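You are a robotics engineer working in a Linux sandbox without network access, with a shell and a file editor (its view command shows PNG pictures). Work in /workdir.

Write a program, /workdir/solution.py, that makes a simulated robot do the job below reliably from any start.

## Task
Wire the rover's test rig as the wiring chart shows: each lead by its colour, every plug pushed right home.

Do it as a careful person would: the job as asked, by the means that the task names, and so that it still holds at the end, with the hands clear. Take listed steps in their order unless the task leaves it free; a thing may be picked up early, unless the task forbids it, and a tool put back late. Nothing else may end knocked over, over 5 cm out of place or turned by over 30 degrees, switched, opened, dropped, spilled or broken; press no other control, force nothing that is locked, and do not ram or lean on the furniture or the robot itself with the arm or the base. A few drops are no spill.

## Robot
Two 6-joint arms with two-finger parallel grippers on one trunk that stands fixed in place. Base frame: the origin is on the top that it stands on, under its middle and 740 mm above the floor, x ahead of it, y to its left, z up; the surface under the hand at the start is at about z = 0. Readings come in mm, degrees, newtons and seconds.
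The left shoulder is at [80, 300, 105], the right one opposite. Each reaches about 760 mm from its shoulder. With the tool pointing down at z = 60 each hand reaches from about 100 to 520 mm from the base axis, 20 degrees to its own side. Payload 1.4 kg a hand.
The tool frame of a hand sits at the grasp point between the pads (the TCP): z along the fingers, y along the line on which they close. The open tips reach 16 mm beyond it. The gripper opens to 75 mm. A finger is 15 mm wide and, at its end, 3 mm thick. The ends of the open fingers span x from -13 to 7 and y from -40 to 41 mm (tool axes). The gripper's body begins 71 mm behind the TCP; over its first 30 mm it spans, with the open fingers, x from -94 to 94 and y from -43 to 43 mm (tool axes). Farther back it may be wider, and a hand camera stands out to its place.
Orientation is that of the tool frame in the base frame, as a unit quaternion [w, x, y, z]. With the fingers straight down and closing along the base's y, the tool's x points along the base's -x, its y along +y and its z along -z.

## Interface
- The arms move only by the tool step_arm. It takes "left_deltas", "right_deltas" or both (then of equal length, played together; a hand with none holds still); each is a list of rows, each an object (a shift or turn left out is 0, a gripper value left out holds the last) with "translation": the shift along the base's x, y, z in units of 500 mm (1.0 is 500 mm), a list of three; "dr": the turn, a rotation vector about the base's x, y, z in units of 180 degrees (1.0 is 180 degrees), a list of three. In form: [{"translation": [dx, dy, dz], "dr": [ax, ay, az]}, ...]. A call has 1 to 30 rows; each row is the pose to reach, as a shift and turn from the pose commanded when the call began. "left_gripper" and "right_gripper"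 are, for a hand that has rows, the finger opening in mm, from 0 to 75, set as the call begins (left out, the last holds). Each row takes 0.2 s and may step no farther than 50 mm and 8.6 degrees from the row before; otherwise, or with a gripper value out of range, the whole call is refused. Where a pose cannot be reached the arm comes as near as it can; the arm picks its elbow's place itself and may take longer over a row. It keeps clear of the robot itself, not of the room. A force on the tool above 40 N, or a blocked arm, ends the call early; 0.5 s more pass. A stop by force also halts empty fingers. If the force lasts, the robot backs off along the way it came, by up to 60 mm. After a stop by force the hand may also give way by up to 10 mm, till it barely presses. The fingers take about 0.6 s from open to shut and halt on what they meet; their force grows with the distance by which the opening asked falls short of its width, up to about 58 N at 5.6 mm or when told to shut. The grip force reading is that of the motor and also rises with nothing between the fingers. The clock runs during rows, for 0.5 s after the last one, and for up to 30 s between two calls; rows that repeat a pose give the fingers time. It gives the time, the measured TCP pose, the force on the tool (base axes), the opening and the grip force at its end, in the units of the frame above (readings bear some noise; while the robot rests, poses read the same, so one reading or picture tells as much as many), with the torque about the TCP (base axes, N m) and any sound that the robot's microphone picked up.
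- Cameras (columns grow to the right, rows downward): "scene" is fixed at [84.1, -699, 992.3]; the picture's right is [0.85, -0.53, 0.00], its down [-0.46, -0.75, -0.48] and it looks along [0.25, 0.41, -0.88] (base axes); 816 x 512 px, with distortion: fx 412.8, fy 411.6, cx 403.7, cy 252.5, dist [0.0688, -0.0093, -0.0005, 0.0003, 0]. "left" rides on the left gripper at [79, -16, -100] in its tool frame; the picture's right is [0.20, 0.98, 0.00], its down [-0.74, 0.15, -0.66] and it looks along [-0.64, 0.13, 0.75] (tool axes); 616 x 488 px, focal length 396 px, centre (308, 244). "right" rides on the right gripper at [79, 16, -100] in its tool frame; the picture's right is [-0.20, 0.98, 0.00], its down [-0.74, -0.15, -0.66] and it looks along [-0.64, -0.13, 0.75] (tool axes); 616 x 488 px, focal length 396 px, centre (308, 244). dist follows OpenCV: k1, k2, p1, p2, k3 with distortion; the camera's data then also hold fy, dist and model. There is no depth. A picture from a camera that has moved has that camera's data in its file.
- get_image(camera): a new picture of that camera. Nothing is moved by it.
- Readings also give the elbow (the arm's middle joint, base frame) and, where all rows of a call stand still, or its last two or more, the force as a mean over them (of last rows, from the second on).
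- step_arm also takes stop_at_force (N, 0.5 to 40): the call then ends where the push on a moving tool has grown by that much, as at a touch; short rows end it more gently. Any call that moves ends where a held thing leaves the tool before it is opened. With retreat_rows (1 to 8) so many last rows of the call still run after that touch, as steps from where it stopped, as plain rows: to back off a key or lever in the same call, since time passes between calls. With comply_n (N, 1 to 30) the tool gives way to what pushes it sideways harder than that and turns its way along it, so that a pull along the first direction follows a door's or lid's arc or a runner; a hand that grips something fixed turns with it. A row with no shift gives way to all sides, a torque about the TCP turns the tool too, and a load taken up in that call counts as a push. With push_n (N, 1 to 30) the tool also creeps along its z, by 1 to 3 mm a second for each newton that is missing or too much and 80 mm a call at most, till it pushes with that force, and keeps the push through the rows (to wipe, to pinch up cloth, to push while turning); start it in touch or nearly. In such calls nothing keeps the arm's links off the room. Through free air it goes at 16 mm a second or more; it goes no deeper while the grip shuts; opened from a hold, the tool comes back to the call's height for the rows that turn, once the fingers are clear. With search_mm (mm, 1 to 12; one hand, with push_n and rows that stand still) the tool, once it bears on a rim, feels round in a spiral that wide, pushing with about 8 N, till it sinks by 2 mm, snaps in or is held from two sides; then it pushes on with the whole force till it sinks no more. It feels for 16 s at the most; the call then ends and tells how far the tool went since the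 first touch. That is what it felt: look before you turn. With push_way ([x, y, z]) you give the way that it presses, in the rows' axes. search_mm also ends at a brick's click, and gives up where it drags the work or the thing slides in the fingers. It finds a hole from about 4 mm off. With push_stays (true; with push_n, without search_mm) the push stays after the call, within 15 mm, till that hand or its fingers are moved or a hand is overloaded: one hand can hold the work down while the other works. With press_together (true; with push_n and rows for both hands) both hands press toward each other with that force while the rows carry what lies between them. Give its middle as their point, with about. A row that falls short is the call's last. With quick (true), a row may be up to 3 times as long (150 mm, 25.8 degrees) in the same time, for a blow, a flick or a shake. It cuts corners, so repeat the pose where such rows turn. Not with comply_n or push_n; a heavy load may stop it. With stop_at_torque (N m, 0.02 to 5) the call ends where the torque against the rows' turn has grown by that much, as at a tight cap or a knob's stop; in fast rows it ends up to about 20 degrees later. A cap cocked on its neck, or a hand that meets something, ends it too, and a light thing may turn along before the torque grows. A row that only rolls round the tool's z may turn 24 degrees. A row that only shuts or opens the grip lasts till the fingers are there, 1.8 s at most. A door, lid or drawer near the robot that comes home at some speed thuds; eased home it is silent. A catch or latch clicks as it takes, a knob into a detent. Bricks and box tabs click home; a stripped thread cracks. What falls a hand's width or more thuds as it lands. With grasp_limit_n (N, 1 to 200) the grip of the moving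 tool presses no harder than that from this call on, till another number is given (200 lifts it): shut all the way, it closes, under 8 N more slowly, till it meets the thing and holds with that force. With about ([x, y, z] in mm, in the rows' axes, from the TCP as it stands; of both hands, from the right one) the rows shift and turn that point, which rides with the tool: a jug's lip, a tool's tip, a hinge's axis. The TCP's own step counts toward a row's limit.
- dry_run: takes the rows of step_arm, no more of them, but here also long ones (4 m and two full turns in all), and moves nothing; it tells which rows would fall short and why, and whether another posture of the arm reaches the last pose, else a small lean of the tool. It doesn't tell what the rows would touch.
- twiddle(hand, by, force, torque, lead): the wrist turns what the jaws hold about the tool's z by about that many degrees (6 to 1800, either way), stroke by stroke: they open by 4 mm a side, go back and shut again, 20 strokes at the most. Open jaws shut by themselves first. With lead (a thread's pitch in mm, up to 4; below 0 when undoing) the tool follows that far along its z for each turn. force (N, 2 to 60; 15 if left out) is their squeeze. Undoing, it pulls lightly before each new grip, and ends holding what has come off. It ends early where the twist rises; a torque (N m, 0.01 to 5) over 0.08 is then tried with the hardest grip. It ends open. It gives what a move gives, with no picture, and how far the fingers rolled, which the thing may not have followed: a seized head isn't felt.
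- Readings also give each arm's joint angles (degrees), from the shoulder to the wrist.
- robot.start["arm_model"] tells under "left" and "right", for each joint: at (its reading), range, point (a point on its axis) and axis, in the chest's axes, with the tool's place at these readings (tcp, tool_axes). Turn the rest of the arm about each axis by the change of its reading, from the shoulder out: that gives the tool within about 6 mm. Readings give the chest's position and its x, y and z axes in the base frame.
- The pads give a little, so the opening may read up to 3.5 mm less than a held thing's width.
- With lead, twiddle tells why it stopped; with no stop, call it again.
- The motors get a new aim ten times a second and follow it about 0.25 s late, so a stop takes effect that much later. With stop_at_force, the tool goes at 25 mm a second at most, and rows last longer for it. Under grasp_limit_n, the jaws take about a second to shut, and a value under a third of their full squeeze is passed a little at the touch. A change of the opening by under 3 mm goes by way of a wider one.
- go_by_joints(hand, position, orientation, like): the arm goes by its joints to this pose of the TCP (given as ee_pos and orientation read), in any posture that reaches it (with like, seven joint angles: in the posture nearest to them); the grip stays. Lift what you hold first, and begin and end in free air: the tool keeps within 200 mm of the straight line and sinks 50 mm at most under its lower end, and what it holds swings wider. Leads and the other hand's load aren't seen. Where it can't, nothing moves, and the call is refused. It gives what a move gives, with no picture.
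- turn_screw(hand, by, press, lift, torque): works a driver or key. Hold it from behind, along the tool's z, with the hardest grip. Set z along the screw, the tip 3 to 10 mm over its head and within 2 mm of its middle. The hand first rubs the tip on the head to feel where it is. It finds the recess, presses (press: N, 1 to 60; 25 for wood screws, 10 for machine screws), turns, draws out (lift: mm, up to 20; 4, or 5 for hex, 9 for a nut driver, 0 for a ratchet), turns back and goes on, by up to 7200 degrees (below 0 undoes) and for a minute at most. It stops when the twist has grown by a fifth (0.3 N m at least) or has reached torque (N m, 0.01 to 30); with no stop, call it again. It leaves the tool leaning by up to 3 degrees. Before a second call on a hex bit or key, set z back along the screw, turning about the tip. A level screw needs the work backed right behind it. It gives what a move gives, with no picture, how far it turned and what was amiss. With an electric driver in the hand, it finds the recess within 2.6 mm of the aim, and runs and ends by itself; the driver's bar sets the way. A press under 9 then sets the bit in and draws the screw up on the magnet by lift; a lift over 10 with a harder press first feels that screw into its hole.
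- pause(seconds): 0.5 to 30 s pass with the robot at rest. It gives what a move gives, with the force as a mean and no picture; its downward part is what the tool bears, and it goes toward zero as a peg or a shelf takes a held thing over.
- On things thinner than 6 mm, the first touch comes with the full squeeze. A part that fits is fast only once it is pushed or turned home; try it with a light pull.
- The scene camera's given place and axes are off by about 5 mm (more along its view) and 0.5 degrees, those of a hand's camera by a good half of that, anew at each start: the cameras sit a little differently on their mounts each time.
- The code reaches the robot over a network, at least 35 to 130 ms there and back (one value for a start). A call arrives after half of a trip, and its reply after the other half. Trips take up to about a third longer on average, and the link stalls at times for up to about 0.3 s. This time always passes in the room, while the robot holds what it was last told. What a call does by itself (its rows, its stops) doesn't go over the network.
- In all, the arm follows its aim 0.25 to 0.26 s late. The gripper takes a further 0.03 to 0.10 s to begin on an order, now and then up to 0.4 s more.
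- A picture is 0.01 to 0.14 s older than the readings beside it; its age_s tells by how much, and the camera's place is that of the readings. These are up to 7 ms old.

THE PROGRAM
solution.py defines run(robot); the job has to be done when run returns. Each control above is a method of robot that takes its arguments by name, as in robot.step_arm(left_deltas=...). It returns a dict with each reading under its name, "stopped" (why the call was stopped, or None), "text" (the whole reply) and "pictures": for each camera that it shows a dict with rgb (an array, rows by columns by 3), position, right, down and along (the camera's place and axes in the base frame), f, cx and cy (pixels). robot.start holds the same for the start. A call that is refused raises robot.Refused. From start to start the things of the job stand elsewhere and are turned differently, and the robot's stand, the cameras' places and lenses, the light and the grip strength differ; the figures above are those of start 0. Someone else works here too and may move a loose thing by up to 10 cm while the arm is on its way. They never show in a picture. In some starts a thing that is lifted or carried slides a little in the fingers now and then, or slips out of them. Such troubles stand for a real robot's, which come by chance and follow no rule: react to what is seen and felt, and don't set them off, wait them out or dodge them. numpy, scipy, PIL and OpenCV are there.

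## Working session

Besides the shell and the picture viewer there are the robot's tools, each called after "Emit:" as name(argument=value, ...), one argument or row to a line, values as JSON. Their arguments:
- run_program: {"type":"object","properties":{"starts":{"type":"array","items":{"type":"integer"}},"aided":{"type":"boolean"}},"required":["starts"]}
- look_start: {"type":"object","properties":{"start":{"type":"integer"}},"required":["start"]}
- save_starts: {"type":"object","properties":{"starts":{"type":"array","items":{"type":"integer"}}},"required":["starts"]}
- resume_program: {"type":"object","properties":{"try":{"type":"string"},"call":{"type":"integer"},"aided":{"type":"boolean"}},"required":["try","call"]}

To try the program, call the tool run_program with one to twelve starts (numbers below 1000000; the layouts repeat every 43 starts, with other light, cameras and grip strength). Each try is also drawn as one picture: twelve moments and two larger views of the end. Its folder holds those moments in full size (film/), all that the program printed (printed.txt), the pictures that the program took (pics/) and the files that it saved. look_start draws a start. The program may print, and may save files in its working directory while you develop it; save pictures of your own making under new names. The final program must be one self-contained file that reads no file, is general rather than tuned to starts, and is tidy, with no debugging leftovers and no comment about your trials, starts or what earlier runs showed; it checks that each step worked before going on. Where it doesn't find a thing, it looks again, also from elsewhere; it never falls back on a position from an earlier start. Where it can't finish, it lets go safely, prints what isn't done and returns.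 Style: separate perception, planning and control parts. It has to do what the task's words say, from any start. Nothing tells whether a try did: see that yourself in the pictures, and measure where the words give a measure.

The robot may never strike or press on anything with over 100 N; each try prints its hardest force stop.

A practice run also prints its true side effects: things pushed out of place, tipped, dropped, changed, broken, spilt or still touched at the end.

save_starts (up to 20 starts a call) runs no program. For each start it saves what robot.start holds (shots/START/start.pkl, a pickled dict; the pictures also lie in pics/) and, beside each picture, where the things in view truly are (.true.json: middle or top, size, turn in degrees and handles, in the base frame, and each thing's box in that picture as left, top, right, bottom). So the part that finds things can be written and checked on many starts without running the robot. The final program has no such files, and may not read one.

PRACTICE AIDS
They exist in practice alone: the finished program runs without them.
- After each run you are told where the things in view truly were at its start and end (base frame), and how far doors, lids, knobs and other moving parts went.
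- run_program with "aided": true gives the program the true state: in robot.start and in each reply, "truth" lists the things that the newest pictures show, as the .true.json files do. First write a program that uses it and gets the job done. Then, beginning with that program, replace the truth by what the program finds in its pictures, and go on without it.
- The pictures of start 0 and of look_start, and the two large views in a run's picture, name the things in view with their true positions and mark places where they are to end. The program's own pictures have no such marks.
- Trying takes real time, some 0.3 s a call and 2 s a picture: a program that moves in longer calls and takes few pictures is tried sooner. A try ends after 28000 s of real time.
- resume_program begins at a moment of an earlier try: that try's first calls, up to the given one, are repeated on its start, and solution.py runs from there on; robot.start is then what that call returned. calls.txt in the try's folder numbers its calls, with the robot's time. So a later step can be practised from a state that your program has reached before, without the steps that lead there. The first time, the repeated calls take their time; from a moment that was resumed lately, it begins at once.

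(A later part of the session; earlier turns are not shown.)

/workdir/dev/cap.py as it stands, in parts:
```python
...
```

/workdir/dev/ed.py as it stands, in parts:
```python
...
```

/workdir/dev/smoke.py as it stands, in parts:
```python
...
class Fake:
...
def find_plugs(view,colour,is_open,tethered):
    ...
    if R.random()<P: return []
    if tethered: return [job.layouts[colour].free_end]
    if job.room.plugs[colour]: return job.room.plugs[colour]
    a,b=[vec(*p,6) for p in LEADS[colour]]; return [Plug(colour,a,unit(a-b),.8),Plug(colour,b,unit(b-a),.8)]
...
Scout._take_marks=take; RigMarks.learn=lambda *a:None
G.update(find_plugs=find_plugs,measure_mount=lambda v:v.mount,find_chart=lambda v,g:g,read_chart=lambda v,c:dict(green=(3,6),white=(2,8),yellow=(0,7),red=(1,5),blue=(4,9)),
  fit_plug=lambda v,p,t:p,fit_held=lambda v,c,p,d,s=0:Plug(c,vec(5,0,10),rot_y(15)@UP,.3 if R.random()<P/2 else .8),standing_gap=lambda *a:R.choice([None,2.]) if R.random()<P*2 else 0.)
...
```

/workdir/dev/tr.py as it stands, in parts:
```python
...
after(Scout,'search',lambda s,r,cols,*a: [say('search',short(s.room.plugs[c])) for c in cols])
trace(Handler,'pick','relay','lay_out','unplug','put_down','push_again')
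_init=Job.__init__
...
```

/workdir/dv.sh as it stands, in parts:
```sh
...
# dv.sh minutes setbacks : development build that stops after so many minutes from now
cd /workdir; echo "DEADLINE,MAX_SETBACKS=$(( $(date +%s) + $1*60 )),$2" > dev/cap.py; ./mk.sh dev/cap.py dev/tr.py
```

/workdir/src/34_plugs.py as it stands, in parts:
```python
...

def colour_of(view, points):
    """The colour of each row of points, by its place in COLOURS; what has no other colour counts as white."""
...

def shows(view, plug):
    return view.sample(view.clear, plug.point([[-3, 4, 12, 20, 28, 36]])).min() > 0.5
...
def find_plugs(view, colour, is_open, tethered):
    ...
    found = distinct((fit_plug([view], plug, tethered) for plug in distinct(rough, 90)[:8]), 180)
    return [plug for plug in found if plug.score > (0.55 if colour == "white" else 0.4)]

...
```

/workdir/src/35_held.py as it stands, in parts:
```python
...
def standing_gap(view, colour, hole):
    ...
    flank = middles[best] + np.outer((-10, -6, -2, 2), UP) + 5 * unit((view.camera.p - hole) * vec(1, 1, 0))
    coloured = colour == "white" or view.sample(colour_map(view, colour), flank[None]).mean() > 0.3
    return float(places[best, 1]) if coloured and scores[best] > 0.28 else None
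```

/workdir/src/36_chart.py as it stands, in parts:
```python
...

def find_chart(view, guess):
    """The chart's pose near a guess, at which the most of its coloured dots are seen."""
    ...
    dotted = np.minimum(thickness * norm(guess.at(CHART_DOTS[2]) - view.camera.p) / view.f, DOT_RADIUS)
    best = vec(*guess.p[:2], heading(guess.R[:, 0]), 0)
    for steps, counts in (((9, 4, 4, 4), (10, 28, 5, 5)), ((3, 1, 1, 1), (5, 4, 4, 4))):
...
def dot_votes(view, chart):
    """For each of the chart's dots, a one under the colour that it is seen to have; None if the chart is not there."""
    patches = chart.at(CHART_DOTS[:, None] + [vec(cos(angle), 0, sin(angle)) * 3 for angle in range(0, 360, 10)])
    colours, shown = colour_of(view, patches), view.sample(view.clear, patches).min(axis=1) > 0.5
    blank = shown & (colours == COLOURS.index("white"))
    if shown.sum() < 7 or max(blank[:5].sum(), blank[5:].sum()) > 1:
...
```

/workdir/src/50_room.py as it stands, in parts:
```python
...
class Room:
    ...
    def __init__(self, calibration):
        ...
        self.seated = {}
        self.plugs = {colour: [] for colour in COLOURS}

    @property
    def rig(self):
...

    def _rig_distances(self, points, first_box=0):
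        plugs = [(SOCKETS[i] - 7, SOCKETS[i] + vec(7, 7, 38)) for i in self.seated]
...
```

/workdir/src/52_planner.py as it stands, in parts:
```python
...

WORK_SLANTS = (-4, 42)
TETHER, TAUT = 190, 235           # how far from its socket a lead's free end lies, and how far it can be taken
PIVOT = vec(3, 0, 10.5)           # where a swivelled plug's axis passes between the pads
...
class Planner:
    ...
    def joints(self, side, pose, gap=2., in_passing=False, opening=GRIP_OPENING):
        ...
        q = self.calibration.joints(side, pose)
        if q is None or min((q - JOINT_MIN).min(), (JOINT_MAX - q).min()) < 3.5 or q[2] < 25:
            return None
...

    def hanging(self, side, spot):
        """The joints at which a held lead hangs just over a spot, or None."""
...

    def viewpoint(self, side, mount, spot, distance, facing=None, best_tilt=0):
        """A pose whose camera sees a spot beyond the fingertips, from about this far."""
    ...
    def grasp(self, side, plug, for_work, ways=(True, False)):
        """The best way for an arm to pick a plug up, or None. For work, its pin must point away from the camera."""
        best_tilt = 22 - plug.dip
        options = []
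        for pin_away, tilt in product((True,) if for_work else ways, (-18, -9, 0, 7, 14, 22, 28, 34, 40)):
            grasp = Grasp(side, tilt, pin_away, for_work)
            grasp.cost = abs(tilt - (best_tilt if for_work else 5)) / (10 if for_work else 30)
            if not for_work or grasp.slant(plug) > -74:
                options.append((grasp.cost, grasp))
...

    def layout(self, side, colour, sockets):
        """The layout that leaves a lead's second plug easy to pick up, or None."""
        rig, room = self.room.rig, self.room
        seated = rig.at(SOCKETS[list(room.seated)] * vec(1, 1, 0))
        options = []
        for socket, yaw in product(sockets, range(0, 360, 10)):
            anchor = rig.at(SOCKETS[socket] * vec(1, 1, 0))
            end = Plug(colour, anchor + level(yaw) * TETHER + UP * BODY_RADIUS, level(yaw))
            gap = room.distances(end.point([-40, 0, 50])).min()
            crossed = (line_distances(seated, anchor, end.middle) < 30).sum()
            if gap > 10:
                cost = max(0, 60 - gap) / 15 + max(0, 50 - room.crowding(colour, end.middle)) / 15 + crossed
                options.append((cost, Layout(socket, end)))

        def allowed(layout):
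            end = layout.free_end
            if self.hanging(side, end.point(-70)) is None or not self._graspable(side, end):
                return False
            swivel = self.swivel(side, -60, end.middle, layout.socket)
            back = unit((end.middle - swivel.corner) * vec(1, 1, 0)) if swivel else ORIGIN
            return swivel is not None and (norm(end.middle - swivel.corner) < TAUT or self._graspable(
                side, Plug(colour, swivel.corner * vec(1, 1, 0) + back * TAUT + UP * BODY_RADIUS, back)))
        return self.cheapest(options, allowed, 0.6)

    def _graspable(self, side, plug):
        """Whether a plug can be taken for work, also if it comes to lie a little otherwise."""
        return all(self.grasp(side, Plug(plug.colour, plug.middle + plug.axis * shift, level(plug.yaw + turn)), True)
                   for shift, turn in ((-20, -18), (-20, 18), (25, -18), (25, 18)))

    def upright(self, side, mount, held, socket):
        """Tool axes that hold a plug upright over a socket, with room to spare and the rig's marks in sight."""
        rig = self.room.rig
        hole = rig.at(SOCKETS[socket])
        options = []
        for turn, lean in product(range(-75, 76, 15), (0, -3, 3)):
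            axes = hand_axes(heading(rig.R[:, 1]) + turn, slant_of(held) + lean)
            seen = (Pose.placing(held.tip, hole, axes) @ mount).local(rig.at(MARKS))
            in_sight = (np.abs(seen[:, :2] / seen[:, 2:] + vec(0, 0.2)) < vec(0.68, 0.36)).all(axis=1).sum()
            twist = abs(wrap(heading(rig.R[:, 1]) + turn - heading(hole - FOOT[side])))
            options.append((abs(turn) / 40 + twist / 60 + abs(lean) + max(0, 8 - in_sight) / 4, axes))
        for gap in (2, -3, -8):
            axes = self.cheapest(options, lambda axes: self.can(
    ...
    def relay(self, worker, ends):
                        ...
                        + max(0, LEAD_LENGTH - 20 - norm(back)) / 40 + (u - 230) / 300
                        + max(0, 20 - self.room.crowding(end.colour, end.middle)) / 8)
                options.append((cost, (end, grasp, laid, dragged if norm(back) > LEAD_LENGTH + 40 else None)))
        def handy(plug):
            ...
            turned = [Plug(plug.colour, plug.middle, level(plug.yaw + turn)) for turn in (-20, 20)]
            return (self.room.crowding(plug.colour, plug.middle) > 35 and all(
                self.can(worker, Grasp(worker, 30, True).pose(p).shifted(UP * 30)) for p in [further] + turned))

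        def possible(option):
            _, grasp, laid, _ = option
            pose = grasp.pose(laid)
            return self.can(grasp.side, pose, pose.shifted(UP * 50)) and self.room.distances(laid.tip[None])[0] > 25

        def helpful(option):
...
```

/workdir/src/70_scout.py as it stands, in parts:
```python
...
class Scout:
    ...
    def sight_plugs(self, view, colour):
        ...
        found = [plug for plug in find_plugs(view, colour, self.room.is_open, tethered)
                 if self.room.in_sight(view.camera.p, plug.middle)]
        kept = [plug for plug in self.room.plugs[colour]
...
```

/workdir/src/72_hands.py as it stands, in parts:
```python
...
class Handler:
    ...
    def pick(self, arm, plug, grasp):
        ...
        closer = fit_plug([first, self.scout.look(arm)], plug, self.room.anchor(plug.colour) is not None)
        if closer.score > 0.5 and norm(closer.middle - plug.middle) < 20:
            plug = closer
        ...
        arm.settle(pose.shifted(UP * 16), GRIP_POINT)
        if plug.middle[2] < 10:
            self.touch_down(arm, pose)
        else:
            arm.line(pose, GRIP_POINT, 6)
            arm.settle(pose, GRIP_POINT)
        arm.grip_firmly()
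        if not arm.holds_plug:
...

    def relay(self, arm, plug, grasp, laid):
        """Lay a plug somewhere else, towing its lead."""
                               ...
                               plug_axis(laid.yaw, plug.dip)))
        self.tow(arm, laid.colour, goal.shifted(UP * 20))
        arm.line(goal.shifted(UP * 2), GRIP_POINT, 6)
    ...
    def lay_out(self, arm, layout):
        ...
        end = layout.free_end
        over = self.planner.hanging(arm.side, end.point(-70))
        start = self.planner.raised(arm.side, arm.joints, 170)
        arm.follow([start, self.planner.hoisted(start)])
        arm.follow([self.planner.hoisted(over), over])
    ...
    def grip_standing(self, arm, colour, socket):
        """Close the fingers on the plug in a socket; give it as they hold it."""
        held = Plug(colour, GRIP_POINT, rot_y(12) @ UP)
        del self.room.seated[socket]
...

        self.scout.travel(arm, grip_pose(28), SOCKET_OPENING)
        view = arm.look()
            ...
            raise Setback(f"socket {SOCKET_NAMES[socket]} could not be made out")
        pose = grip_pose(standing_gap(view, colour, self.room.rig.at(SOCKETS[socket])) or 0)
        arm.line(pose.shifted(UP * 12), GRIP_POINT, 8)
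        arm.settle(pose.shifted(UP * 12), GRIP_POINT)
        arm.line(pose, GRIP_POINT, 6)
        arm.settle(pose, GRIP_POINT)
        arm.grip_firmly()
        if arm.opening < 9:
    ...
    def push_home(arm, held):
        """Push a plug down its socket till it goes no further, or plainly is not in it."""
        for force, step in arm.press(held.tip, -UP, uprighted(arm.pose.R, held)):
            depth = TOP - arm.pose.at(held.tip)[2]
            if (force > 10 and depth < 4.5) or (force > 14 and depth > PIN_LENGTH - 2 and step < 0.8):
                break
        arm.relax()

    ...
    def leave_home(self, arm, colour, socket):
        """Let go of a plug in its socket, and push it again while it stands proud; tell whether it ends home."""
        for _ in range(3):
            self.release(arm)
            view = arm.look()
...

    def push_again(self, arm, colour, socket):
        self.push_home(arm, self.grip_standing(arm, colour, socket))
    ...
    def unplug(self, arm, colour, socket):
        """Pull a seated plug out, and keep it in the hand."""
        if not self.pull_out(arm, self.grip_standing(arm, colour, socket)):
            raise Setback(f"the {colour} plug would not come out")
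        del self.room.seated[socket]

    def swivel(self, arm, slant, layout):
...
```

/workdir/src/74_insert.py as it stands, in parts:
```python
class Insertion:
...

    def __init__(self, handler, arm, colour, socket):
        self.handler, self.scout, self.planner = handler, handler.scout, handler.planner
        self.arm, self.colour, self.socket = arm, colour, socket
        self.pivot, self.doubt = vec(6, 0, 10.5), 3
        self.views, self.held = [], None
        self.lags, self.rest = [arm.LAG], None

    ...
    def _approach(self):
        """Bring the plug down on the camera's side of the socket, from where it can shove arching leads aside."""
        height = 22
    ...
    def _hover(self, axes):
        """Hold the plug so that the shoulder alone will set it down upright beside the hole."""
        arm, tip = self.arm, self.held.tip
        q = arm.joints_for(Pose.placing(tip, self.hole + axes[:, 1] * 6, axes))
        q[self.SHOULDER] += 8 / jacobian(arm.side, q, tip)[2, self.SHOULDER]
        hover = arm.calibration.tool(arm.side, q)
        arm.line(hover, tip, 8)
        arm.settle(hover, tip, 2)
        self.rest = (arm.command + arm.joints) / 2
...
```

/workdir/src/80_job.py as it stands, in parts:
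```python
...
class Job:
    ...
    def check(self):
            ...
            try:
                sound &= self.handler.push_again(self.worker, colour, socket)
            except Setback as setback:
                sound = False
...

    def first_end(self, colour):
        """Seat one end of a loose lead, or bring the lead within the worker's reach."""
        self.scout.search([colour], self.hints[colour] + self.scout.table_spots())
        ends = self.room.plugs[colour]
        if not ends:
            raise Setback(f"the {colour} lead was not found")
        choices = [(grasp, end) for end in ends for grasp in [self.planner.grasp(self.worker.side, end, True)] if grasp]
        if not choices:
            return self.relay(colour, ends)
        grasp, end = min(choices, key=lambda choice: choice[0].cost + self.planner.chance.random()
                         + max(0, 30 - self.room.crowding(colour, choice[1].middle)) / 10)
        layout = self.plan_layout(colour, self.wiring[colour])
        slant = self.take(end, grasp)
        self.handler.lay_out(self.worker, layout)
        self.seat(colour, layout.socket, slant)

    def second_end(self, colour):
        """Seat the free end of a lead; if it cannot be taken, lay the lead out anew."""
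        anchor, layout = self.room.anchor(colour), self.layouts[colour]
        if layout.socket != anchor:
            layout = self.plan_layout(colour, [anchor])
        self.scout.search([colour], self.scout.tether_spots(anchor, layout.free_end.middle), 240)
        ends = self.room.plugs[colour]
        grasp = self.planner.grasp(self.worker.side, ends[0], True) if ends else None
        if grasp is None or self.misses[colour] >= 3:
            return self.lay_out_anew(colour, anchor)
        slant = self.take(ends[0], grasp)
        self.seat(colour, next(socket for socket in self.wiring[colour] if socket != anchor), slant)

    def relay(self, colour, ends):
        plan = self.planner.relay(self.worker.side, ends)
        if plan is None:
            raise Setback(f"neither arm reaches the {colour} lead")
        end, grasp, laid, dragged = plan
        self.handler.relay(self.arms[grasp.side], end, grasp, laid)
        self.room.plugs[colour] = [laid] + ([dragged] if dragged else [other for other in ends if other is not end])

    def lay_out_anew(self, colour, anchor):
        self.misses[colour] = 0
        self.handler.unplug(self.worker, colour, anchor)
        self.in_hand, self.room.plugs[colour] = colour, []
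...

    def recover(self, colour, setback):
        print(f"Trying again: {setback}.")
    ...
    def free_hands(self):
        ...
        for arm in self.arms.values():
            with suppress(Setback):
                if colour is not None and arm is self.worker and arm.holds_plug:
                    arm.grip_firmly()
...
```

```bash
cd /workdir; cat > /tmp/e1.py <<'E'
exec(open('/workdir/dev/ed.py').read())
sub('34','0.55 if colour == "white"','0.6 if colour == "white"')
# chart
cut('36','def find_chart','    best = vec(*guess.p','''def dot_maps(view, chart):
    """For each colour but white, how deep each pixel lies in a patch of it on the chart."""
    scale = norm(chart.at(CHART_DOTS[2]) - view.camera.p) / view.f
    blobs = [(colour_map(view, colour) > 0.5).astype(np.uint8) for colour in COLOURS[:-1]]
    return [np.minimum(cv2.distanceTransform(blob, cv2.DIST_L2, 5) * scale, DOT_RADIUS) for blob in blobs]


def find_chart(view, guess):
    """The chart's pose near a guess, at which the most of its coloured dots are seen."""
    dotted = np.max(dot_maps(view, guess), axis=0)
''')
cut('36','    patches = chart.at(','    blank = shown','''    patches = chart.at(CHART_DOTS[:, None] + [vec(across, 0, up) for across, up in product(range(-9, 10), repeat=2)])
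    sizes = [view.sample(depths, patches).max(axis=1) for depths in dot_maps(view, chart)]
    colours = np.argmax(sizes + [np.full(len(patches), DOT_RADIUS * 0.55)], axis=0)
    shown = view.sample(view.clear, patches).min(axis=1) > 0.5
''')
# room
sub('50','''        self.plugs = {colour: [] for colour in COLOURS}
''','''        self.plugs = {colour: [] for colour in COLOURS}
        self.troubles = {colour: [] for colour in COLOURS}
''')
sub('50','''    def _rig_distances(''','''    def note_trouble(self, plug):
        self.troubles[plug.colour].append(plug.middle)

    def trouble(self, plug, within=30):
        """How often a plug of this colour could not be taken at about this spot."""
        return sum(norm(spot - plug.middle) < within for spot in self.troubles[plug.colour])

    def _rig_distances(''')
# planner
sub('52','or q[2] < 25:','or q[2] < STRAIGHTEST:')
sub('52','''WORK_SLANTS = (-4, 42)
''','''WORK_SLANTS, PICK_SLANTS = (-4, 42), (-70, -61)      # the latter: the least, and the best
STRAIGHTEST = 45                  # at a straighter elbow, the joints' friction reads as a great force
''')
cut('52','    def hanging(','    def viewpoint','''    def hanging(self, side, end):
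        """The joints at which a held lead hangs just beyond where its other end is to lie, or None."""
        beyond = end.point(-70) * vec(1, 1, 0)
        spots = [beyond + unit(FOOT[side] - beyond) * nearer for nearer in (0, 35, 70, 105)]
        tries = (self.joints(side, Pose(spot + 335 * UP, hand_axes(heading(spot - FOOT[side]), tilt)), 10)
                 for spot in spots if self.room.is_open(spot) for tilt in (50, 62, 38, 75, 25))
        return next((q for q in tries if q is not None), None)

''')
sub('52','best_tilt = 22 - plug.dip','best_tilt = PICK_SLANTS[1] + 90 - plug.dip')
sub('52','(-18, -9, 0, 7, 14, 22, 28, 34, 40)','(-18, -9, 0, 7, 14, 22, 28, 34)')
sub('52','grasp.slant(plug) > -74','grasp.slant(plug) > PICK_SLANTS[0]')
cut('52','    def layout(','    def _graspable','''    def layout(self, side, colour, sockets):
        """The layout that leaves a lead's second plug easy to pick up, else any that can be made, else None."""
        def possible(layout):
            return self.hanging(side, layout.free_end) is not None

        def handy(layout):
            end = layout.free_end
            if not possible(layout) or not self._graspable(side, end):
                return False
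            swivel = self.swivel(side, PICK_SLANTS[1], end.middle, layout.socket)
            back = unit((end.middle - swivel.corner) * vec(1, 1, 0)) if swivel else ORIGIN
            return swivel is not None and (norm(end.middle - swivel.corner) < TAUT or self._graspable(
                side, Plug(colour, swivel.corner * vec(1, 1, 0) + back * TAUT + UP * BODY_RADIUS, back)))
        options = self._layouts(colour, sockets)
        return self.cheapest(options, handy, 0.6) or self.cheapest(options, possible, 2)

    def _layouts(self, colour, sockets):
        """The layouts with their costs. Beside the rig there is more room than before it."""
        rig, room = self.room.rig, self.room
        seated = rig.at(SOCKETS[[socket for socket in room.seated if socket not in sockets]] * vec(1, 1, 0))
        options = []
        for socket, yaw in product(sockets, range(0, 360, 10)):
            anchor = rig.at(SOCKETS[socket] * vec(1, 1, 0))
            end = Plug(colour, anchor + level(yaw) * TETHER + UP * BODY_RADIUS, level(yaw))
            gap = room.distances(end.point([-40, 0, 50])).min()
            crossed = (line_distances(seated, anchor, end.middle) < 30).sum()
            before = np.clip((PLATE_HALF + 60 - abs(rig.local(end.middle)[0])) / 20, 0, 3.5)
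            cost = (max(0, 60 - gap) / 15 + max(0, 40 - room.crowding(colour, end.middle)) / 25 + crossed + before
                    + 2 * room.trouble(end, 70))
            options += [(cost, Layout(socket, end))] if gap > 10 else []
        return options

    def rearrangement(self, worker, end, socket):
        """For a seated lead whose free end the worker cannot take: how to pick that up, and where to lay it."""
        grasps = [self.grasp(side, end, False, (pin_away,)) for side, pin_away in product(SIDES, (True, False))]
        options = []
        for (cost, layout), grasp, turn in product(self._layouts(end.colour, [socket]), filter(None, grasps),
                                                   (0, -25, 25, -50, 50)):
            laid = Plug(end.colour, layout.free_end.middle, level(layout.free_end.yaw + turn))
            cost += grasp.cost + norm(laid.middle - end.middle) / 60 + abs(turn) / 30 + (grasp.side != worker)
            options += [(cost, (grasp, laid))] if 30 < norm(laid.middle - end.middle) < 1.5 * TETHER else []
        return self.cheapest(options, lambda option: self._can_lay(*option) and self._graspable(worker, option[1]))

    def _can_lay(self, grasp, laid):
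        pose = grasp.pose(laid)
        return self.can(grasp.side, pose, pose.shifted(UP * 50)) and self.room.distances(laid.tip[None])[0] > 25

''')
sub('52','''            seen = (Pose.placing(held.tip, hole, axes) @ mount).local(rig.at(MARKS))
''','''            camera = Pose.placing(held.tip, hole, axes) @ mount
            seen = camera.local(rig.at(MARKS))
''')
sub('52','''            options.append((abs(turn) / 40 + twist / 60 + abs(lean) + max(0, 8 - in_sight) / 4, axes))
''','''            cramp = max(0, 125 - norm((camera.p - FOOT[side])[:2]))
            options.append((abs(turn) / 40 + twist / 60 + abs(lean) + max(0, 8 - in_sight) / 4 + cramp / 8, axes))
''')
sub('52','''                        + max(0, 20 - self.room.crowding(end.colour, end.middle)) / 8)''','''                        + max(0, 20 - self.room.crowding(end.colour, end.middle)) / 8 + 2 * self.room.trouble(end))''')
sub('52','''            return (self.room.crowding(plug.colour, plug.middle) > 35 and all(
                self.can(worker, Grasp(worker, 30, True).pose(p).shifted(UP * 30)) for p in [further] + turned))
''','''            return (self.room.crowding(plug.colour, plug.middle) > 35 and not self.room.trouble(plug) and all(
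                self.can(worker, Grasp(worker, 28, True).pose(p).shifted(UP * 30)) for p in [further] + turned))
''')
sub('52','''            _, grasp, laid, _ = option
            pose = grasp.pose(laid)
            return self.can(grasp.side, pose, pose.shifted(UP * 50)) and self.room.distances(laid.tip[None])[0] > 25
''','''            return self._can_lay(*option[1:3])
''')
# scout
sub('70','''                 if self.room.in_sight(view.camera.p, plug.middle)]''','''                 if self.room.in_sight(view.camera.p, plug.middle) and self.room.trouble(plug) < 3]''')
# hands
sub('72','closer.score > 0.5 and','closer.score > 0.25 and')
sub('72','''        if plug.middle[2] < 10:
            self.touch_down(arm, pose)
        else:
            arm.line(pose, GRIP_POINT, 6)
            arm.settle(pose, GRIP_POINT)
''','''        rise = resting_height(plug.dip) - BODY_RADIUS
        self.touch_down(arm, pose.shifted(-UP * rise))
        if rise > 4:
            arm.line(arm.pose.shifted(UP * (rise - 1.5)), GRIP_POINT, 6)
''')
cut('72','    def relay(','        self.tow(arm, laid.colour','''    def lay_down(self, arm, plug, grasp, laid):
        """Lay a plug that was just picked up somewhere else, towing its lead."""
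        place = laid.middle * vec(1, 1, 0) + UP * resting_height(plug.dip)
        goal = grasp.pose(Plug(laid.colour, place, plug_axis(laid.yaw, plug.dip)))
''')
sub('72','self.planner.hanging(arm.side, end.point(-70))','self.planner.hanging(arm.side, end)')
sub('72','''        start = self.planner.raised(arm.side, arm.joints, 170)
''','''        if over is None:
            raise Setback(f"there is no room to lay the {end.colour} lead out")
        start = self.planner.raised(arm.side, arm.joints, 170)
''')
sub('72','held = Plug(colour, GRIP_POINT, rot_y(12) @ UP)','held = Plug(colour, GRIP_POINT, rot_y(12) @ UP, 1)')
sub('72','self.scout.travel(arm, grip_pose(28), SOCKET_OPENING)','self.scout.travel(arm, grip_pose(32), GRIP_OPENING)')
sub('72','''        pose = grip_pose(standing_gap(view, colour, self.room.rig.at(SOCKETS[socket])) or 0)
        arm.line(pose.shifted(UP * 12), GRIP_POINT, 8)
        arm.settle(pose.shifted(UP * 12), GRIP_POINT)
        arm.line(pose, GRIP_POINT, 6)
        arm.settle(pose, GRIP_POINT)
''','''        gap = min(standing_gap(view, colour, self.room.rig.at(SOCKETS[socket])) or 0, 4)
        for rise in (30, 14, gap):
            arm.line(grip_pose(rise), GRIP_POINT, 6)
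            arm.settle(grip_pose(rise), GRIP_POINT, 1.5)
''')
sub('72','''        for force, step in arm.press(held.tip, -UP, uprighted(arm.pose.R, held)):
            depth = TOP - arm.pose.at(held.tip)[2]
            if (force > 10 and depth < 4.5) or (force > 14 and depth > PIN_LENGTH - 2 and step < 0.8):
                break
''','''        with suppress(Setback):
            for force, step in arm.press(held.tip, -UP, uprighted(arm.pose.R, held)):
                depth = TOP - arm.pose.at(held.tip)[2]
                if (force > 10 and depth < 4.5) or (force > 14 and depth > PIN_LENGTH - 2 and step < 0.8):
                    break
''')
cut('72','        for _ in range(3):\n            self.release(arm)','    def push_again','''        for pushes in range(3):
            if pushes:
                self.push_home(arm, self.grip_standing(arm, colour, socket))
            self.release(arm)
            view = arm.look()
            gap = standing_gap(view, colour, self.room.rig.at(SOCKETS[socket])) if self.scout.register(view) else None
            home = gap is None or gap < (1.6 if pushes else 1.1)
            if home:
                break
        self.lift(arm, arm.pose.p[2] + 45)
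        return home

''')
sub('72','''        """Pull a seated plug out, and keep it in the hand."""
        if not self.pull_out(arm, self.grip_standing(arm, colour, socket)):
            raise Setback(f"the {colour} plug would not come out")
        del self.room.seated[socket]
''','''        """Pull a seated plug out; give it as the fingers hold it."""
        held = self.grip_standing(arm, colour, socket)
        if not self.pull_out(arm, held):
            raise Setback(f"the {colour} plug would not come out")
        del self.room.seated[socket]
        return held
''')
# insertion
sub('74','def __init__(self, handler, arm, colour, socket):','def __init__(self, handler, arm, colour, socket, held=None):')
sub('74','''        self.pivot, self.doubt = vec(6, 0, 10.5), 3
        self.views, self.held = [], None
''','''        self.pivot, self.doubt = held.middle if held else vec(6, 0, 10.5), 3
        self.views, self.held = [], held
''')
sub('74','''        """Hold the plug so that the shoulder alone will set it down upright beside the hole."""
''','''        """Hold the plug so that the shoulder alone will set it down upright beside the hole.

        It comes in low and level, so that it shoves other leads aside and does not get them under it.
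        """
''')
sub('74','''        arm.line(hover, tip, 8)
''','''        arm.line(hover.shifted(unit(axes[:, 0] * vec(1, 1, 0)) * 21), tip, 8)
        arm.line(hover, tip, 8)
''')
sub('74','''        """Bring the plug down on the camera's side of the socket, from where it can shove arching leads aside."""''','''        """Bring the plug over the rig, on the camera's side of the socket; give the axes that hold it upright."""''')
# job
sub('80','''                sound &= self.handler.push_again(self.worker, colour, socket)
''','''                if not self.handler.push_again(self.worker, colour, socket):
                    sound = False
                    self.seat(Insertion(self.handler, self.worker, colour, socket, self.unplug(colour, socket)))
''')
cut('80','    def first_end(','    def recover(','''    def first_end(self, colour):
        """Seat one end of a loose lead, or bring the lead within the worker's reach."""
        self.scout.search([colour], self.hints[colour] + self.scout.table_spots())
        ends = self.room.plugs[colour]
        if not ends:
            self.room.troubles[colour] = []
            raise Setback(f"the {colour} lead was not found")
        choices = [(grasp, end) for end in ends for grasp in [self.work_grasp(end)] if grasp]
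        if not choices:
            return self.relay(colour, ends)
        grasp, end = min(choices, key=lambda choice: choice[0].cost + 2 * self.room.trouble(choice[1])
                         + max(0, 30 - self.room.crowding(colour, choice[1].middle)) / 10)
        layout = self.plan_layout(colour, self.wiring[colour])
        slant = self.take(end, grasp)
        self.handler.lay_out(self.worker, layout)
        self.seat(self.swivel(colour, layout.socket, slant))

    def second_end(self, colour):
        """Seat the free end of a lead; if it cannot be taken as it lies, lay it or the whole lead down anew."""
        anchor = self.room.anchor(colour)
        self.scout.search([colour], self.scout.tether_spots(anchor, self.layout_of(colour).free_end.middle), 240)
        ends = self.room.plugs[colour]
        if not ends or self.misses[colour] >= 4:
            return self.lay_out_anew(colour, anchor)
        grasp = self.work_grasp(ends[0])
        if grasp is None:
            return self.rearrange(ends[0], anchor)
        slant = self.take(ends[0], grasp)
        self.seat(self.swivel(colour, next(socket for socket in self.wiring[colour] if socket != anchor), slant))

    def work_grasp(self, plug):
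        return self.planner.grasp(self.worker.side, plug, True) if self.room.trouble(plug) < 2 else None

    def relay(self, colour, ends):
        plan = self.planner.relay(self.worker.side, ends)
        if plan is None:
            for end in ends:
                self.room.note_trouble(end)
            raise Setback(f"neither arm reaches the {colour} lead")
        end, grasp, laid, dragged = plan
        self.handler.lay_down(self.arms[grasp.side], *self.pick(end, grasp), laid)
        self.room.plugs[colour] = [laid] + ([dragged] if dragged else [other for other in ends if other is not end])

    def rearrange(self, end, anchor):
        plan = self.planner.rearrangement(self.worker.side, end, anchor)
        if plan is None:
            return self.lay_out_anew(end.colour, anchor)
        grasp, laid = plan
        self.misses[end.colour] += 1
        self.handler.lay_down(self.arms[grasp.side], *self.pick(end, grasp), laid)
        self.layouts[end.colour], self.room.plugs[end.colour] = Layout(anchor, laid), []

    def lay_out_anew(self, colour, anchor):
        self.misses[colour], self.room.troubles[colour] = 0, self.room.troubles[colour][-2:]
        self.room.note_trouble(self.layouts[colour].free_end)
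        layout = self.plan_layout(colour, self.wiring[colour])
        held = self.unplug(colour, anchor)
        self.handler.lay_out(self.worker, layout)
        self.seat(Insertion(self.handler, self.worker, colour, layout.socket, held))

    def plan_layout(self, colour, sockets):
        layout = self.planner.layout(self.worker.side, colour, sockets)
        if layout is None:
            raise Setback(f"there is no room to lay the {colour} lead out")
        self.layouts[colour] = layout
        return layout

    def layout_of(self, colour):
        """A lead's layout; a new one if the lead has come to hang from its other socket."""
        anchor = self.room.anchor(colour)
        if anchor is None or anchor == self.layouts[colour].socket:
            return self.layouts[colour]
        return self.plan_layout(colour, [anchor])

    def pick(self, plug, grasp):
        try:
            return self.handler.pick(self.arms[grasp.side], plug, grasp)
        except Setback:
            self.room.note_trouble(plug)
            raise

    def take(self, plug, grasp):
        """Pick a plug up for work; give its slant in the hand."""
        plug, grasp = self.pick(plug, grasp)
        self.in_hand, self.room.plugs[plug.colour] = plug.colour, []
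        return grasp.slant(plug)

    def unplug(self, colour, socket):
        self.pops_explained += 1
        held = self.handler.unplug(self.worker, colour, socket)
        self.in_hand, self.room.plugs[colour] = colour, []
        return held

    def swivel(self, colour, socket, slant):
        """Swivel the held plug till it sits well in the fingers; give the insertion that is to follow."""
        for _ in range(3):
            self.handler.swivel(self.worker, slant, self.layouts[colour])
            insertion = Insertion(self.handler, self.worker, colour, socket)
            insertion.look()
            slant = slant_of(insertion.held) if insertion.held.score > 0.55 else -45
            if insertion.plug_sits_well() or slant > WORK_SLANTS[0]:
                break
        return insertion

    def seat(self, insertion):
        """Push the held plug home and let go. One that stays proud may have a lead under it, and is put in again."""
        colour, socket = insertion.colour, insertion.socket
        for again in (True, False):
            insertion.run()
            self.room.seated[socket], self.in_hand, self.misses[colour] = colour, None, 0
            if self.handler.leave_home(self.worker, colour, socket) or not again:
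                return
            insertion = Insertion(self.handler, self.worker, colour, socket, self.unplug(colour, socket))

''')
sub('80','self.handler.put_down(arm, self.layouts[colour])','self.handler.put_down(arm, self.layout_of(colour))')
sub('dev/tr.py',"'pick','relay','lay_out'","'pick','lay_down','lay_out'")
sub('dev/smoke.py',"read_chart=lambda v,c:dict(green=(3,6),white=(2,8),yellow=(0,7),red=(1,5),blue=(4,9)),","dot_votes=lambda v,c:np.eye(5)[[3,0,4,1,2,0,1,3,4,2]],")
sub('dev/smoke.py',"if tethered: return [job.layouts[colour].free_end]","if tethered:\n        e=job.layouts[colour].free_end; return [Plug(colour,e.middle,level(e.yaw+(R.random()<P*2)*R.choice([-120,120])),.8)]")
E
python3 /tmp/e1.py && ./mk.sh && python3 dev/lint.py; export OMP_NUM_THREADS=1; (time python3 dev/e22.py) 2>&1 | cut -c1-220
```

```text
undefined set()
unused ['colour_of']
attrs {'as_rotvec', 'from_matrix', 'from_quat', 'as_matrix', 'default_rng', 'Refused', 'multivariate_normal'}
long [] 2289
042_start0 ['yrwgbrgywb 492,-253,2,-85', 'yrwgbrgywb 495,-256,-3,-85'] True
042_start1 ['yrwgbrgywb 514,178,0,-90', 'yrwgbrgywb 511,186,-9,-92'] True
042_start10 ['yrwgbrgywb 468,-154,1,-100', 'yrwgbr.ywb 468,-153,0,-100', 'yrwgbr.ywb 465,-153,-3,-100'] False
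042_start11 ['yrwgbrgywb 461,-246,-4,-83', 'yrwgbrgywb 464,-246,-5,-84'] True
042_start2 ['yrwgbrgywb 478,-171,0,-94', 'yrwgbrgywb 478,-174,0,-94'] True
042_start3 ['yrwgbrgywb 530,-124,1,-88', 'yrwgbrgywb 533,-126,-1,-89'] True
042_start4 ['yrwgbrgywb 486,-221,0,-93', 'yrwgbrgywb 483,-223,-7,-93'] True
042_start5 ['..wgbrgywb 483,-186,-1,-89', '.rwgbrg.wb 480,-186,1,-89', 'yrwgbrgywb 477,-186,-10,-88'] False
042_start6 ['yrwgbrgywb 467,152,2,-87', 'yrwgbrgywb 473,156,1,-87'] True
042_start7 ['.rwgbrgywb 469,-187,-3,-86', 'yrwgbrgywb 475,-189,-7,-86'] False
042_start8 ['yrwgbrgy.b 466,162,0,-77', 'yrwgb.gywb 481,163,1,-77', 'yrwgb.gy.b 475,164,8,-79', 'yrwgb.gy.b 475,161,2,-76', 'yrwgb.gy.b 466,162,9,-77', 'yrwgb.gy.b 472,166,0,-80'] False
042_start9 ['..wgbrgywb 536,-214,-14,-82', 'yrwgbrg.wb 536,-201,-5,-89', '- 500,-307,6,-89', '.rwgb.g.wb 536,-204,-10,-81', '.rwgbrg.wb 536,-207,-5,-86', '.rwgbrgywb 539,-224,-23,-87', 'yrwgb.g.wb 533,-198,-11,-85', 'yrw

real	0m9.176s
user	0m13.220s
sys	0m0.954s
```

```bash
cd /workdir; export OMP_NUM_THREADS=1; ls shots | tr '\n' ' '; (python3 dev/p1.py $(seq 0 11) > v/pa.txt 2>&1 & python3 dev/p1.py $(seq 12 29) > v/pb.txt 2>&1; wait); cat v/pa.txt v/pb.txt | sed -e 's/ 0s//g'
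```

```text
0 1 10 11 12 13 14 15 16 17 18 19 2 20 21 22 23 24 25 26 27 28 29 3 30 31 32 33 34 35 36 37 38 39 4 40 41 42 5 6 7 8 9 0 g6 (-256,79) t22 sw(-150,-41, 90, 34)  | w8 (256,85) t22 sw(150,-41, 90, 34)  | y0 (-262,-3) t28 sw(-150,-41, 90, 34)  | r5 (-319,46) t28 sw(-150,-41, 90, 34)  | b9 (280,-38) t28 sw(150,-41, 90, 34) 
2 g6 (-256,82) t22 sw(-135,-41, 90, 34)  | w8 (253,49) t22 sw(170,10, 165, 34)  | y0 (-262,0) t28 sw(-135,-41, 90, 34)  | r5 (-254,-64) t28 sw(-135,-41, 90, 34)  | b4 (262,0) t28 sw(170,-20, 165, 34) 
3 g6 (-232,-10) t28 sw(-72,-28, 90, 34)  | w8 (256,79) t22 sw(170,10, -180, 34)  | y0 (-260,-30) t28 sw(-135,-41, 90, 34)  | r5 (-230,-81) t28 sw(-150,-41, 90, 34)  | b9 (257,225) t22 sw(170,10, -180, 34) 
4 g6 (-254,56) t22 sw(-135,-41, 90, 34)  | w8 (254,108) t22 sw(150,-41, 90, 34)  | y0 (-262,7) t28 sw(-150,-41, 90, 34)  | r5 (-273,209) t28 sw(-150,-41, 90, 34)  | b9 (313,141) t28 sw(150,-41, 90, 34) 
5 g6 (-255,102) t22 sw(-135,-41, 90, 34)  | w8 (256,95) t22 sw(150,-41, 90, 34)  | y0 (-261,20) t28 sw(-150,-41, 90, 34)  | r5 (-321,102) t28 sw(-135,-41, 90, 34)  | b4 (261,-20) t28 sw(150,-41, 90, 34) 
7 g6 (-254,52) t22 sw(-135,-41, 90, 34)  | w8 (254,112) t22 sw(150,-41, 90, 34)  | y0 (-262,3) t28 sw(-135,-41, 90, 34)  | r5 (-252,230) t28 sw(-150,-41, 90, 34)  | b9 (312,144) t28 sw(150,-41, 90, 34) 
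8 g6 (-254,56) t22 sw(-170,10, 15, 34)  | w8 (256,75) t22 sw(135,-41, 90, 34)  | y0 (-262,7) t28 sw(-36,-28, 90, 34)  | r5 (-273,209) t28 sw(-170,-20, 15, 29)  | b9 (308,11) t28 sw(150,-41, 90, 34) 
9 g6 (-245,17) t28 sw(-72,-28, 90, 34)  | w8 (256,82) t22 sw(170,10, -180, 34)  | y0 (-262,0) t28 sw(-150,-41, 90, 34)  | r5 (-278,-40) t28 sw(-135,-41, 90, 34)  | b9 (319,49) t28 sw(170,10, -180, 34) 
10 g6 (-254,56) t22 sw(-120,-41, 105, 34)  | w8 (254,108) t22 sw(170,10, 165, 34)  | y0 (-262,7) t28 sw(-120,-41, 90, 34)  | r5 (-300,-7) t28 sw(-120,-41, 90, 34)  | b9 (318,42) t28 sw(170,10, 165, 34) 
11 g6 (-253,49) t22 sw(-120,-41, 105, 34)  | w8 (256,82) t22 sw(150,-41, 105, 34)  | y0 (-262,0) t28 sw(-120,-41, 90, 34)  | r5 (-297,-13) t28 sw(-120,-41, 90, 34)  | b9 (311,147) t28 sw(150,-41, 105, 34) 
12 g6 (-255,62) t22 sw(-135,-41, 90, 34)  | w8 (256,69) t22 sw(170,10, 165, 34)  | y0 (-261,-20) t28 sw(-150,-41, 90, 34)  | r5 (-315,30) t28 sw(-150,-41, 90, 34)  | b9 (290,-24) t28 sw(170,10, 165, 34) 
13 g6 (-255,62) t22 sw(-135,-41, 90, 34)  | w8 (255,102) t22 sw(150,-41, 90, 34)  | y0 (-261,-20) t28 sw(-150,-41, 90, 34)  | r5 (-322,95) t28 sw(-135,-41, 90, 34)  | b9 (269,-50) t28 sw(150,-41, 90, 34) 
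14 g6 (-255,65) t22 sw(-135,-41, 90, 29)  | w8 (255,65) t22 sw(170,10, 165, 34)  | y0 (-261,17) t28 sw(-120,-41, 90, 34)  | r5 (-266,-52) t28 sw(-120,-41, 90, 34)  | b9 (316,33) t28 sw(170,10, 165, 34) 
16 g6 (-256,75) t22 sw(-135,-41, 90, 34)  | w8 (254,56) t22 sw(170,10, 165, 34)  | y0 (-262,-7) t28 sw(-135,-41, 90, 34)  | r5 (-249,-68) t28 sw(-150,-41, 90, 34)  | b9 (308,153) t28 sw(170,10, 165, 34) 
18 g6 (-256,85) t22 sw(-135,-41, 90, 34)  | w8 (256,79) t22 sw(170,10, 165, 34)  | y0 (-262,3) t28 sw(-150,-41, 90, 34)  | r5 (-257,-61) t28 sw(-150,-41, 90, 34)  | b9 (312,144) t28 sw(170,10, 165, 34) 
19 g6 (-248,26) t28 sw(-54,-28, 90, 34)  | w8 (256,72) t22 sw(170,10, -180, 34)  | y0 (-257,43) t28 sw(-150,-41, 90, 34)  | r5 (-262,-57) t28 sw(-150,-41, 90, 34)  | b9 (262,221) t28 sw(170,10, -180, 34) 
20 g6 (-254,56) t22 sw(-135,-41, 90, 34)  | w8 (256,75) t22 sw(170,10, 165, 34)  | y0 (-262,7) t28 sw(-150,-41, 90, 34)  | r5 (-282,-35) t28 sw(-150,-41, 90, 34)  | b9 (308,11) t28 sw(170,10, 165, 34) 
21 g6 (-256,69) t22 sw(-120,-41, 105, 34)  | w8 (256,95) t22 sw(170,10, 165, 29)  | y0 (-261,20) t28 sw(-36,-28, 90, 34)  | r5 (-303,165) t28 sw(-135,-41, 105, 34)  | b9 (321,62) t28 sw(170,10, 165, 29) 
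22 g6 (-241,8) t28 sw(-72,-28, 90, 34)  | w8 (255,59) t22 sw(170,10, -180, 29)  | y0 (-261,23) t28 sw(-135,-41, 90, 34)  | r5 (-246,-70) t28 sw(-150,-41, 90, 34)  | b9 (314,26) t28 sw(170,10, -180, 29) 
23 g6 (-256,85) t22 sw(-135,-41, 90, 34)  | w8 (254,112) t22 sw(170,10, 165, 34)  | y0 (-259,36) t28 sw(-150,-41, 90, 34)  | r5 (-312,20) t28 sw(-150,-41, 90, 34)  | b9 (320,112) t28 sw(170,10, 165, 34) 
24 g6 (-255,99) t22 sw(-135,-41, 90, 34)  | w8 (255,99) t22 sw(170,10, 165, 29)  | y0 (-261,-17) t28 sw(-150,-41, 90, 34)  | r5 (-321,99) t28 sw(-135,-41, 90, 34)  | b4 (261,17) t28 sw(150,-41, 105, 34) 
25 g6 (-255,105) t22 sw(-135,-41, 90, 34)  | w8 (256,92) t22 sw(150,-41, 90, 34)  | y0 (-262,-10) t28 sw(-150,-41, 90, 34)  | r5 (-284,196) t28 sw(-120,-41, 90, 34)  | b9 (322,92) t28 sw(150,-41, 90, 34) 
27 g6 (-256,75) t22 sw(-135,-41, 90, 34)  | w8 (256,89) t22 sw(170,10, 165, 34)  | y0 (-233,-101) t28 sw(-150,-41, 90, 34)  | r5 (-293,-19) t28 sw(-150,-41, 90, 34)  | b9 (318,122) t28 sw(170,10, 165, 34) 
28 g6 (-256,79) t22 sw(-150,-41, 90, 34)  | w8 (256,85) t22 sw(150,-41, 90, 34)  | y0 (-262,-3) t28 sw(-150,-41, 90, 34)  | r5 (-295,-16) t28 sw(-150,-41, 90, 34)  | b9 (312,20) t28 sw(150,-41, 90, 34) 
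```

```bash
cd /workdir; cat > /tmp/e2.py <<'E'
exec(open('/workdir/dev/ed.py').read())
cut('34','def colour_of','def shows','')
sub('35','flank[None]).mean() > 0.3','flank[None]).mean() > 0.2')
sub('36','''    shown = view.sample(view.clear, patches).min(axis=1) > 0.5
    blank = shown & (colours == COLOURS.index("white"))
''','''    plain = colours == COLOURS.index("white")
    blank = plain & (view.sample(view.clear, patches).mean(axis=1) > 0.9)
    shown = blank | ~plain
''')
sub('52','''            before = np.clip((PLATE_HALF + 60 - abs(rig.local(end.middle)[0])) / 20, 0, 3.5)
            cost = (max(0, 60 - gap) / 15 + max(0, 40 - room.crowding(colour, end.middle)) / 25 + crossed + before
                    + 2 * room.trouble(end, 70))
''','''            u, v, _ = rig.local(end.middle)
            cost = (max(0, 60 - gap) / 15 + max(0, 40 - room.crowding(colour, end.middle)) / 25 + crossed
                    + np.clip((PLATE_HALF + 60 - abs(u)) / 20, 0, 3.5) + abs(v - 40) / 100 + 2 * room.trouble(end, 70))
''')
E
python3 /tmp/e2.py && ./mk.sh && python3 dev/lint.py; export OMP_NUM_THREADS=1; python3 dev/e22.py 2>&1 | cut -c1-200 | grep -v True; ./dv.sh 100 14; (timeout 500 python3 dev/smoke.py 1 0.15 > v/s1.txt 2>&1 & ./mk.sh; timeout 500 python3 dev/smoke.py 2 0.25 > v/s2.txt 2>&1; wait); tail -n 25 v/s1.txt v/s2.txt | cut -c1-160
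```

```text
undefined set()
unused []
attrs {'default_rng', 'from_matrix', 'as_matrix', 'Refused', 'as_rotvec', 'from_quat', 'multivariate_normal'}
long [] 2284
042_start9 ['.rwgbrgywb 536,-214,-14,-82', 'yrwgbrgywb 536,-201,-5,-89', '- 500,-307,6,-89', 'yrwgbrgywb 536,-204,-10,-81', 'yrwgbrg.wb 536,-207,-5,-86', 'yrwgbrgywb 539,-224,-23,-87', 'yrwgb.g.wb 533
==> v/s1.txt <==
Trying again: the white plug is not where it was seen.
Trying again: the fingers did not close on the white plug alone.
Trying again: the fingers did not close on the white plug alone.
Trying again: the fingers did not close on the white plug alone.
Trying again: the yellow plug is not where it was seen.
Trying again: the yellow plug is not where it was seen.
Trying again: the yellow plug is not where it was seen.
Trying again: the fingers did not close on the yellow plug alone.
Trying again: the red plug slipped out of the fingers.
Trying again: the red plug sits badly in the fingers.
Trying again: the red plug sits badly in the fingers.
Trying again: the red plug is not where it was seen.
Trying again: the right arm was stopped: force.
Trying again: the blue plug is not where it was seen.
Trying again: the blue plug is not where it was seen.
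Trying again: the yellow plug slipped out of the fingers.
Trying again: the right arm was stopped: force.
Trying again: the yellow plug is not where it was seen.
Trying again: the yellow plug slipped out of the fingers.
Trying again: the right arm was stopped: force.
Trying again: the fingers did not close on the red plug alone.
Trying again: the red plug slipped out of the fingers.
Trying again: the red plug is not where it was seen.
Not done, since there were too many setbacks. Still to be wired: yellow.
END 2415.199999999997

==> v/s2.txt <==
Trying again: the blue plug is not where it was seen.
Trying again: the blue plug is not where it was seen.
Trying again: the yellow plug lies out of reach.
Trying again: the yellow plug sits badly in the fingers.
Trying again: the green plug is not where it was seen.
Trying again: the green plug is not where it was seen.
Trying again: the green plug slipped out of the fingers.
Trying again: the green plug is not where it was seen.
Trying again: the green plug is not where it was seen.
Trying again: the right arm was stopped: force.
Trying again: the yellow plug is not where it was seen.
Trying again: neither arm reaches the red lead.
Trying again: neither arm reaches the red lead.
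Trying again: the red lead was not found.
Trying again: the red plug is not where it was seen.
Trying again: the red plug lies out of reach.
Trying again: the fingers did not close on the blue plug alone.
Trying again: the left arm was stopped: force.
Trying again: the fingers did not close on the blue plug alone.
Trying again: the left arm was stopped: force.
Trying again: the blue lead was not found.
Trying again: the fingers did not close on the blue plug alone.
Trying again: the red plug has left socket LEFT MOTOR.
Not done, since there were too many setbacks. Still to be wired: green, red, blue.
END 2827.8
```

```bash
cd /workdir; export OMP_NUM_THREADS=1; ./dv.sh 100 14; timeout 150 python3 dev/smoke.py 3 0.15 2>&1 | tail -n 4 | cut -c1-160; tail -n 3 /tmp/smoke/log.txt | cut -c1-150; cp -r src old/src043; ./dv.sh 80 12
```

```text
[1769] Trying again: the fingers did not close on the white plug alone.
[1867] Trying again: the right arm was stopped: force.
[1968] Not done, since there were too many setbacks. Still to be wired: blue.
END 2518.7000000000094
[1968] AUDIT {6: 0.0, 3: 0.0, 0: 0.0, 7: 0.0, 5: 0.0, 1: 0.0, 8: 0.0, 2: 1.0} true  t2517 w88 c89
[1968] ** Not done, since there were too many setbacks. Still to be wired: blue. t2517 w88 c89
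[1969]    ! heard: snap
```

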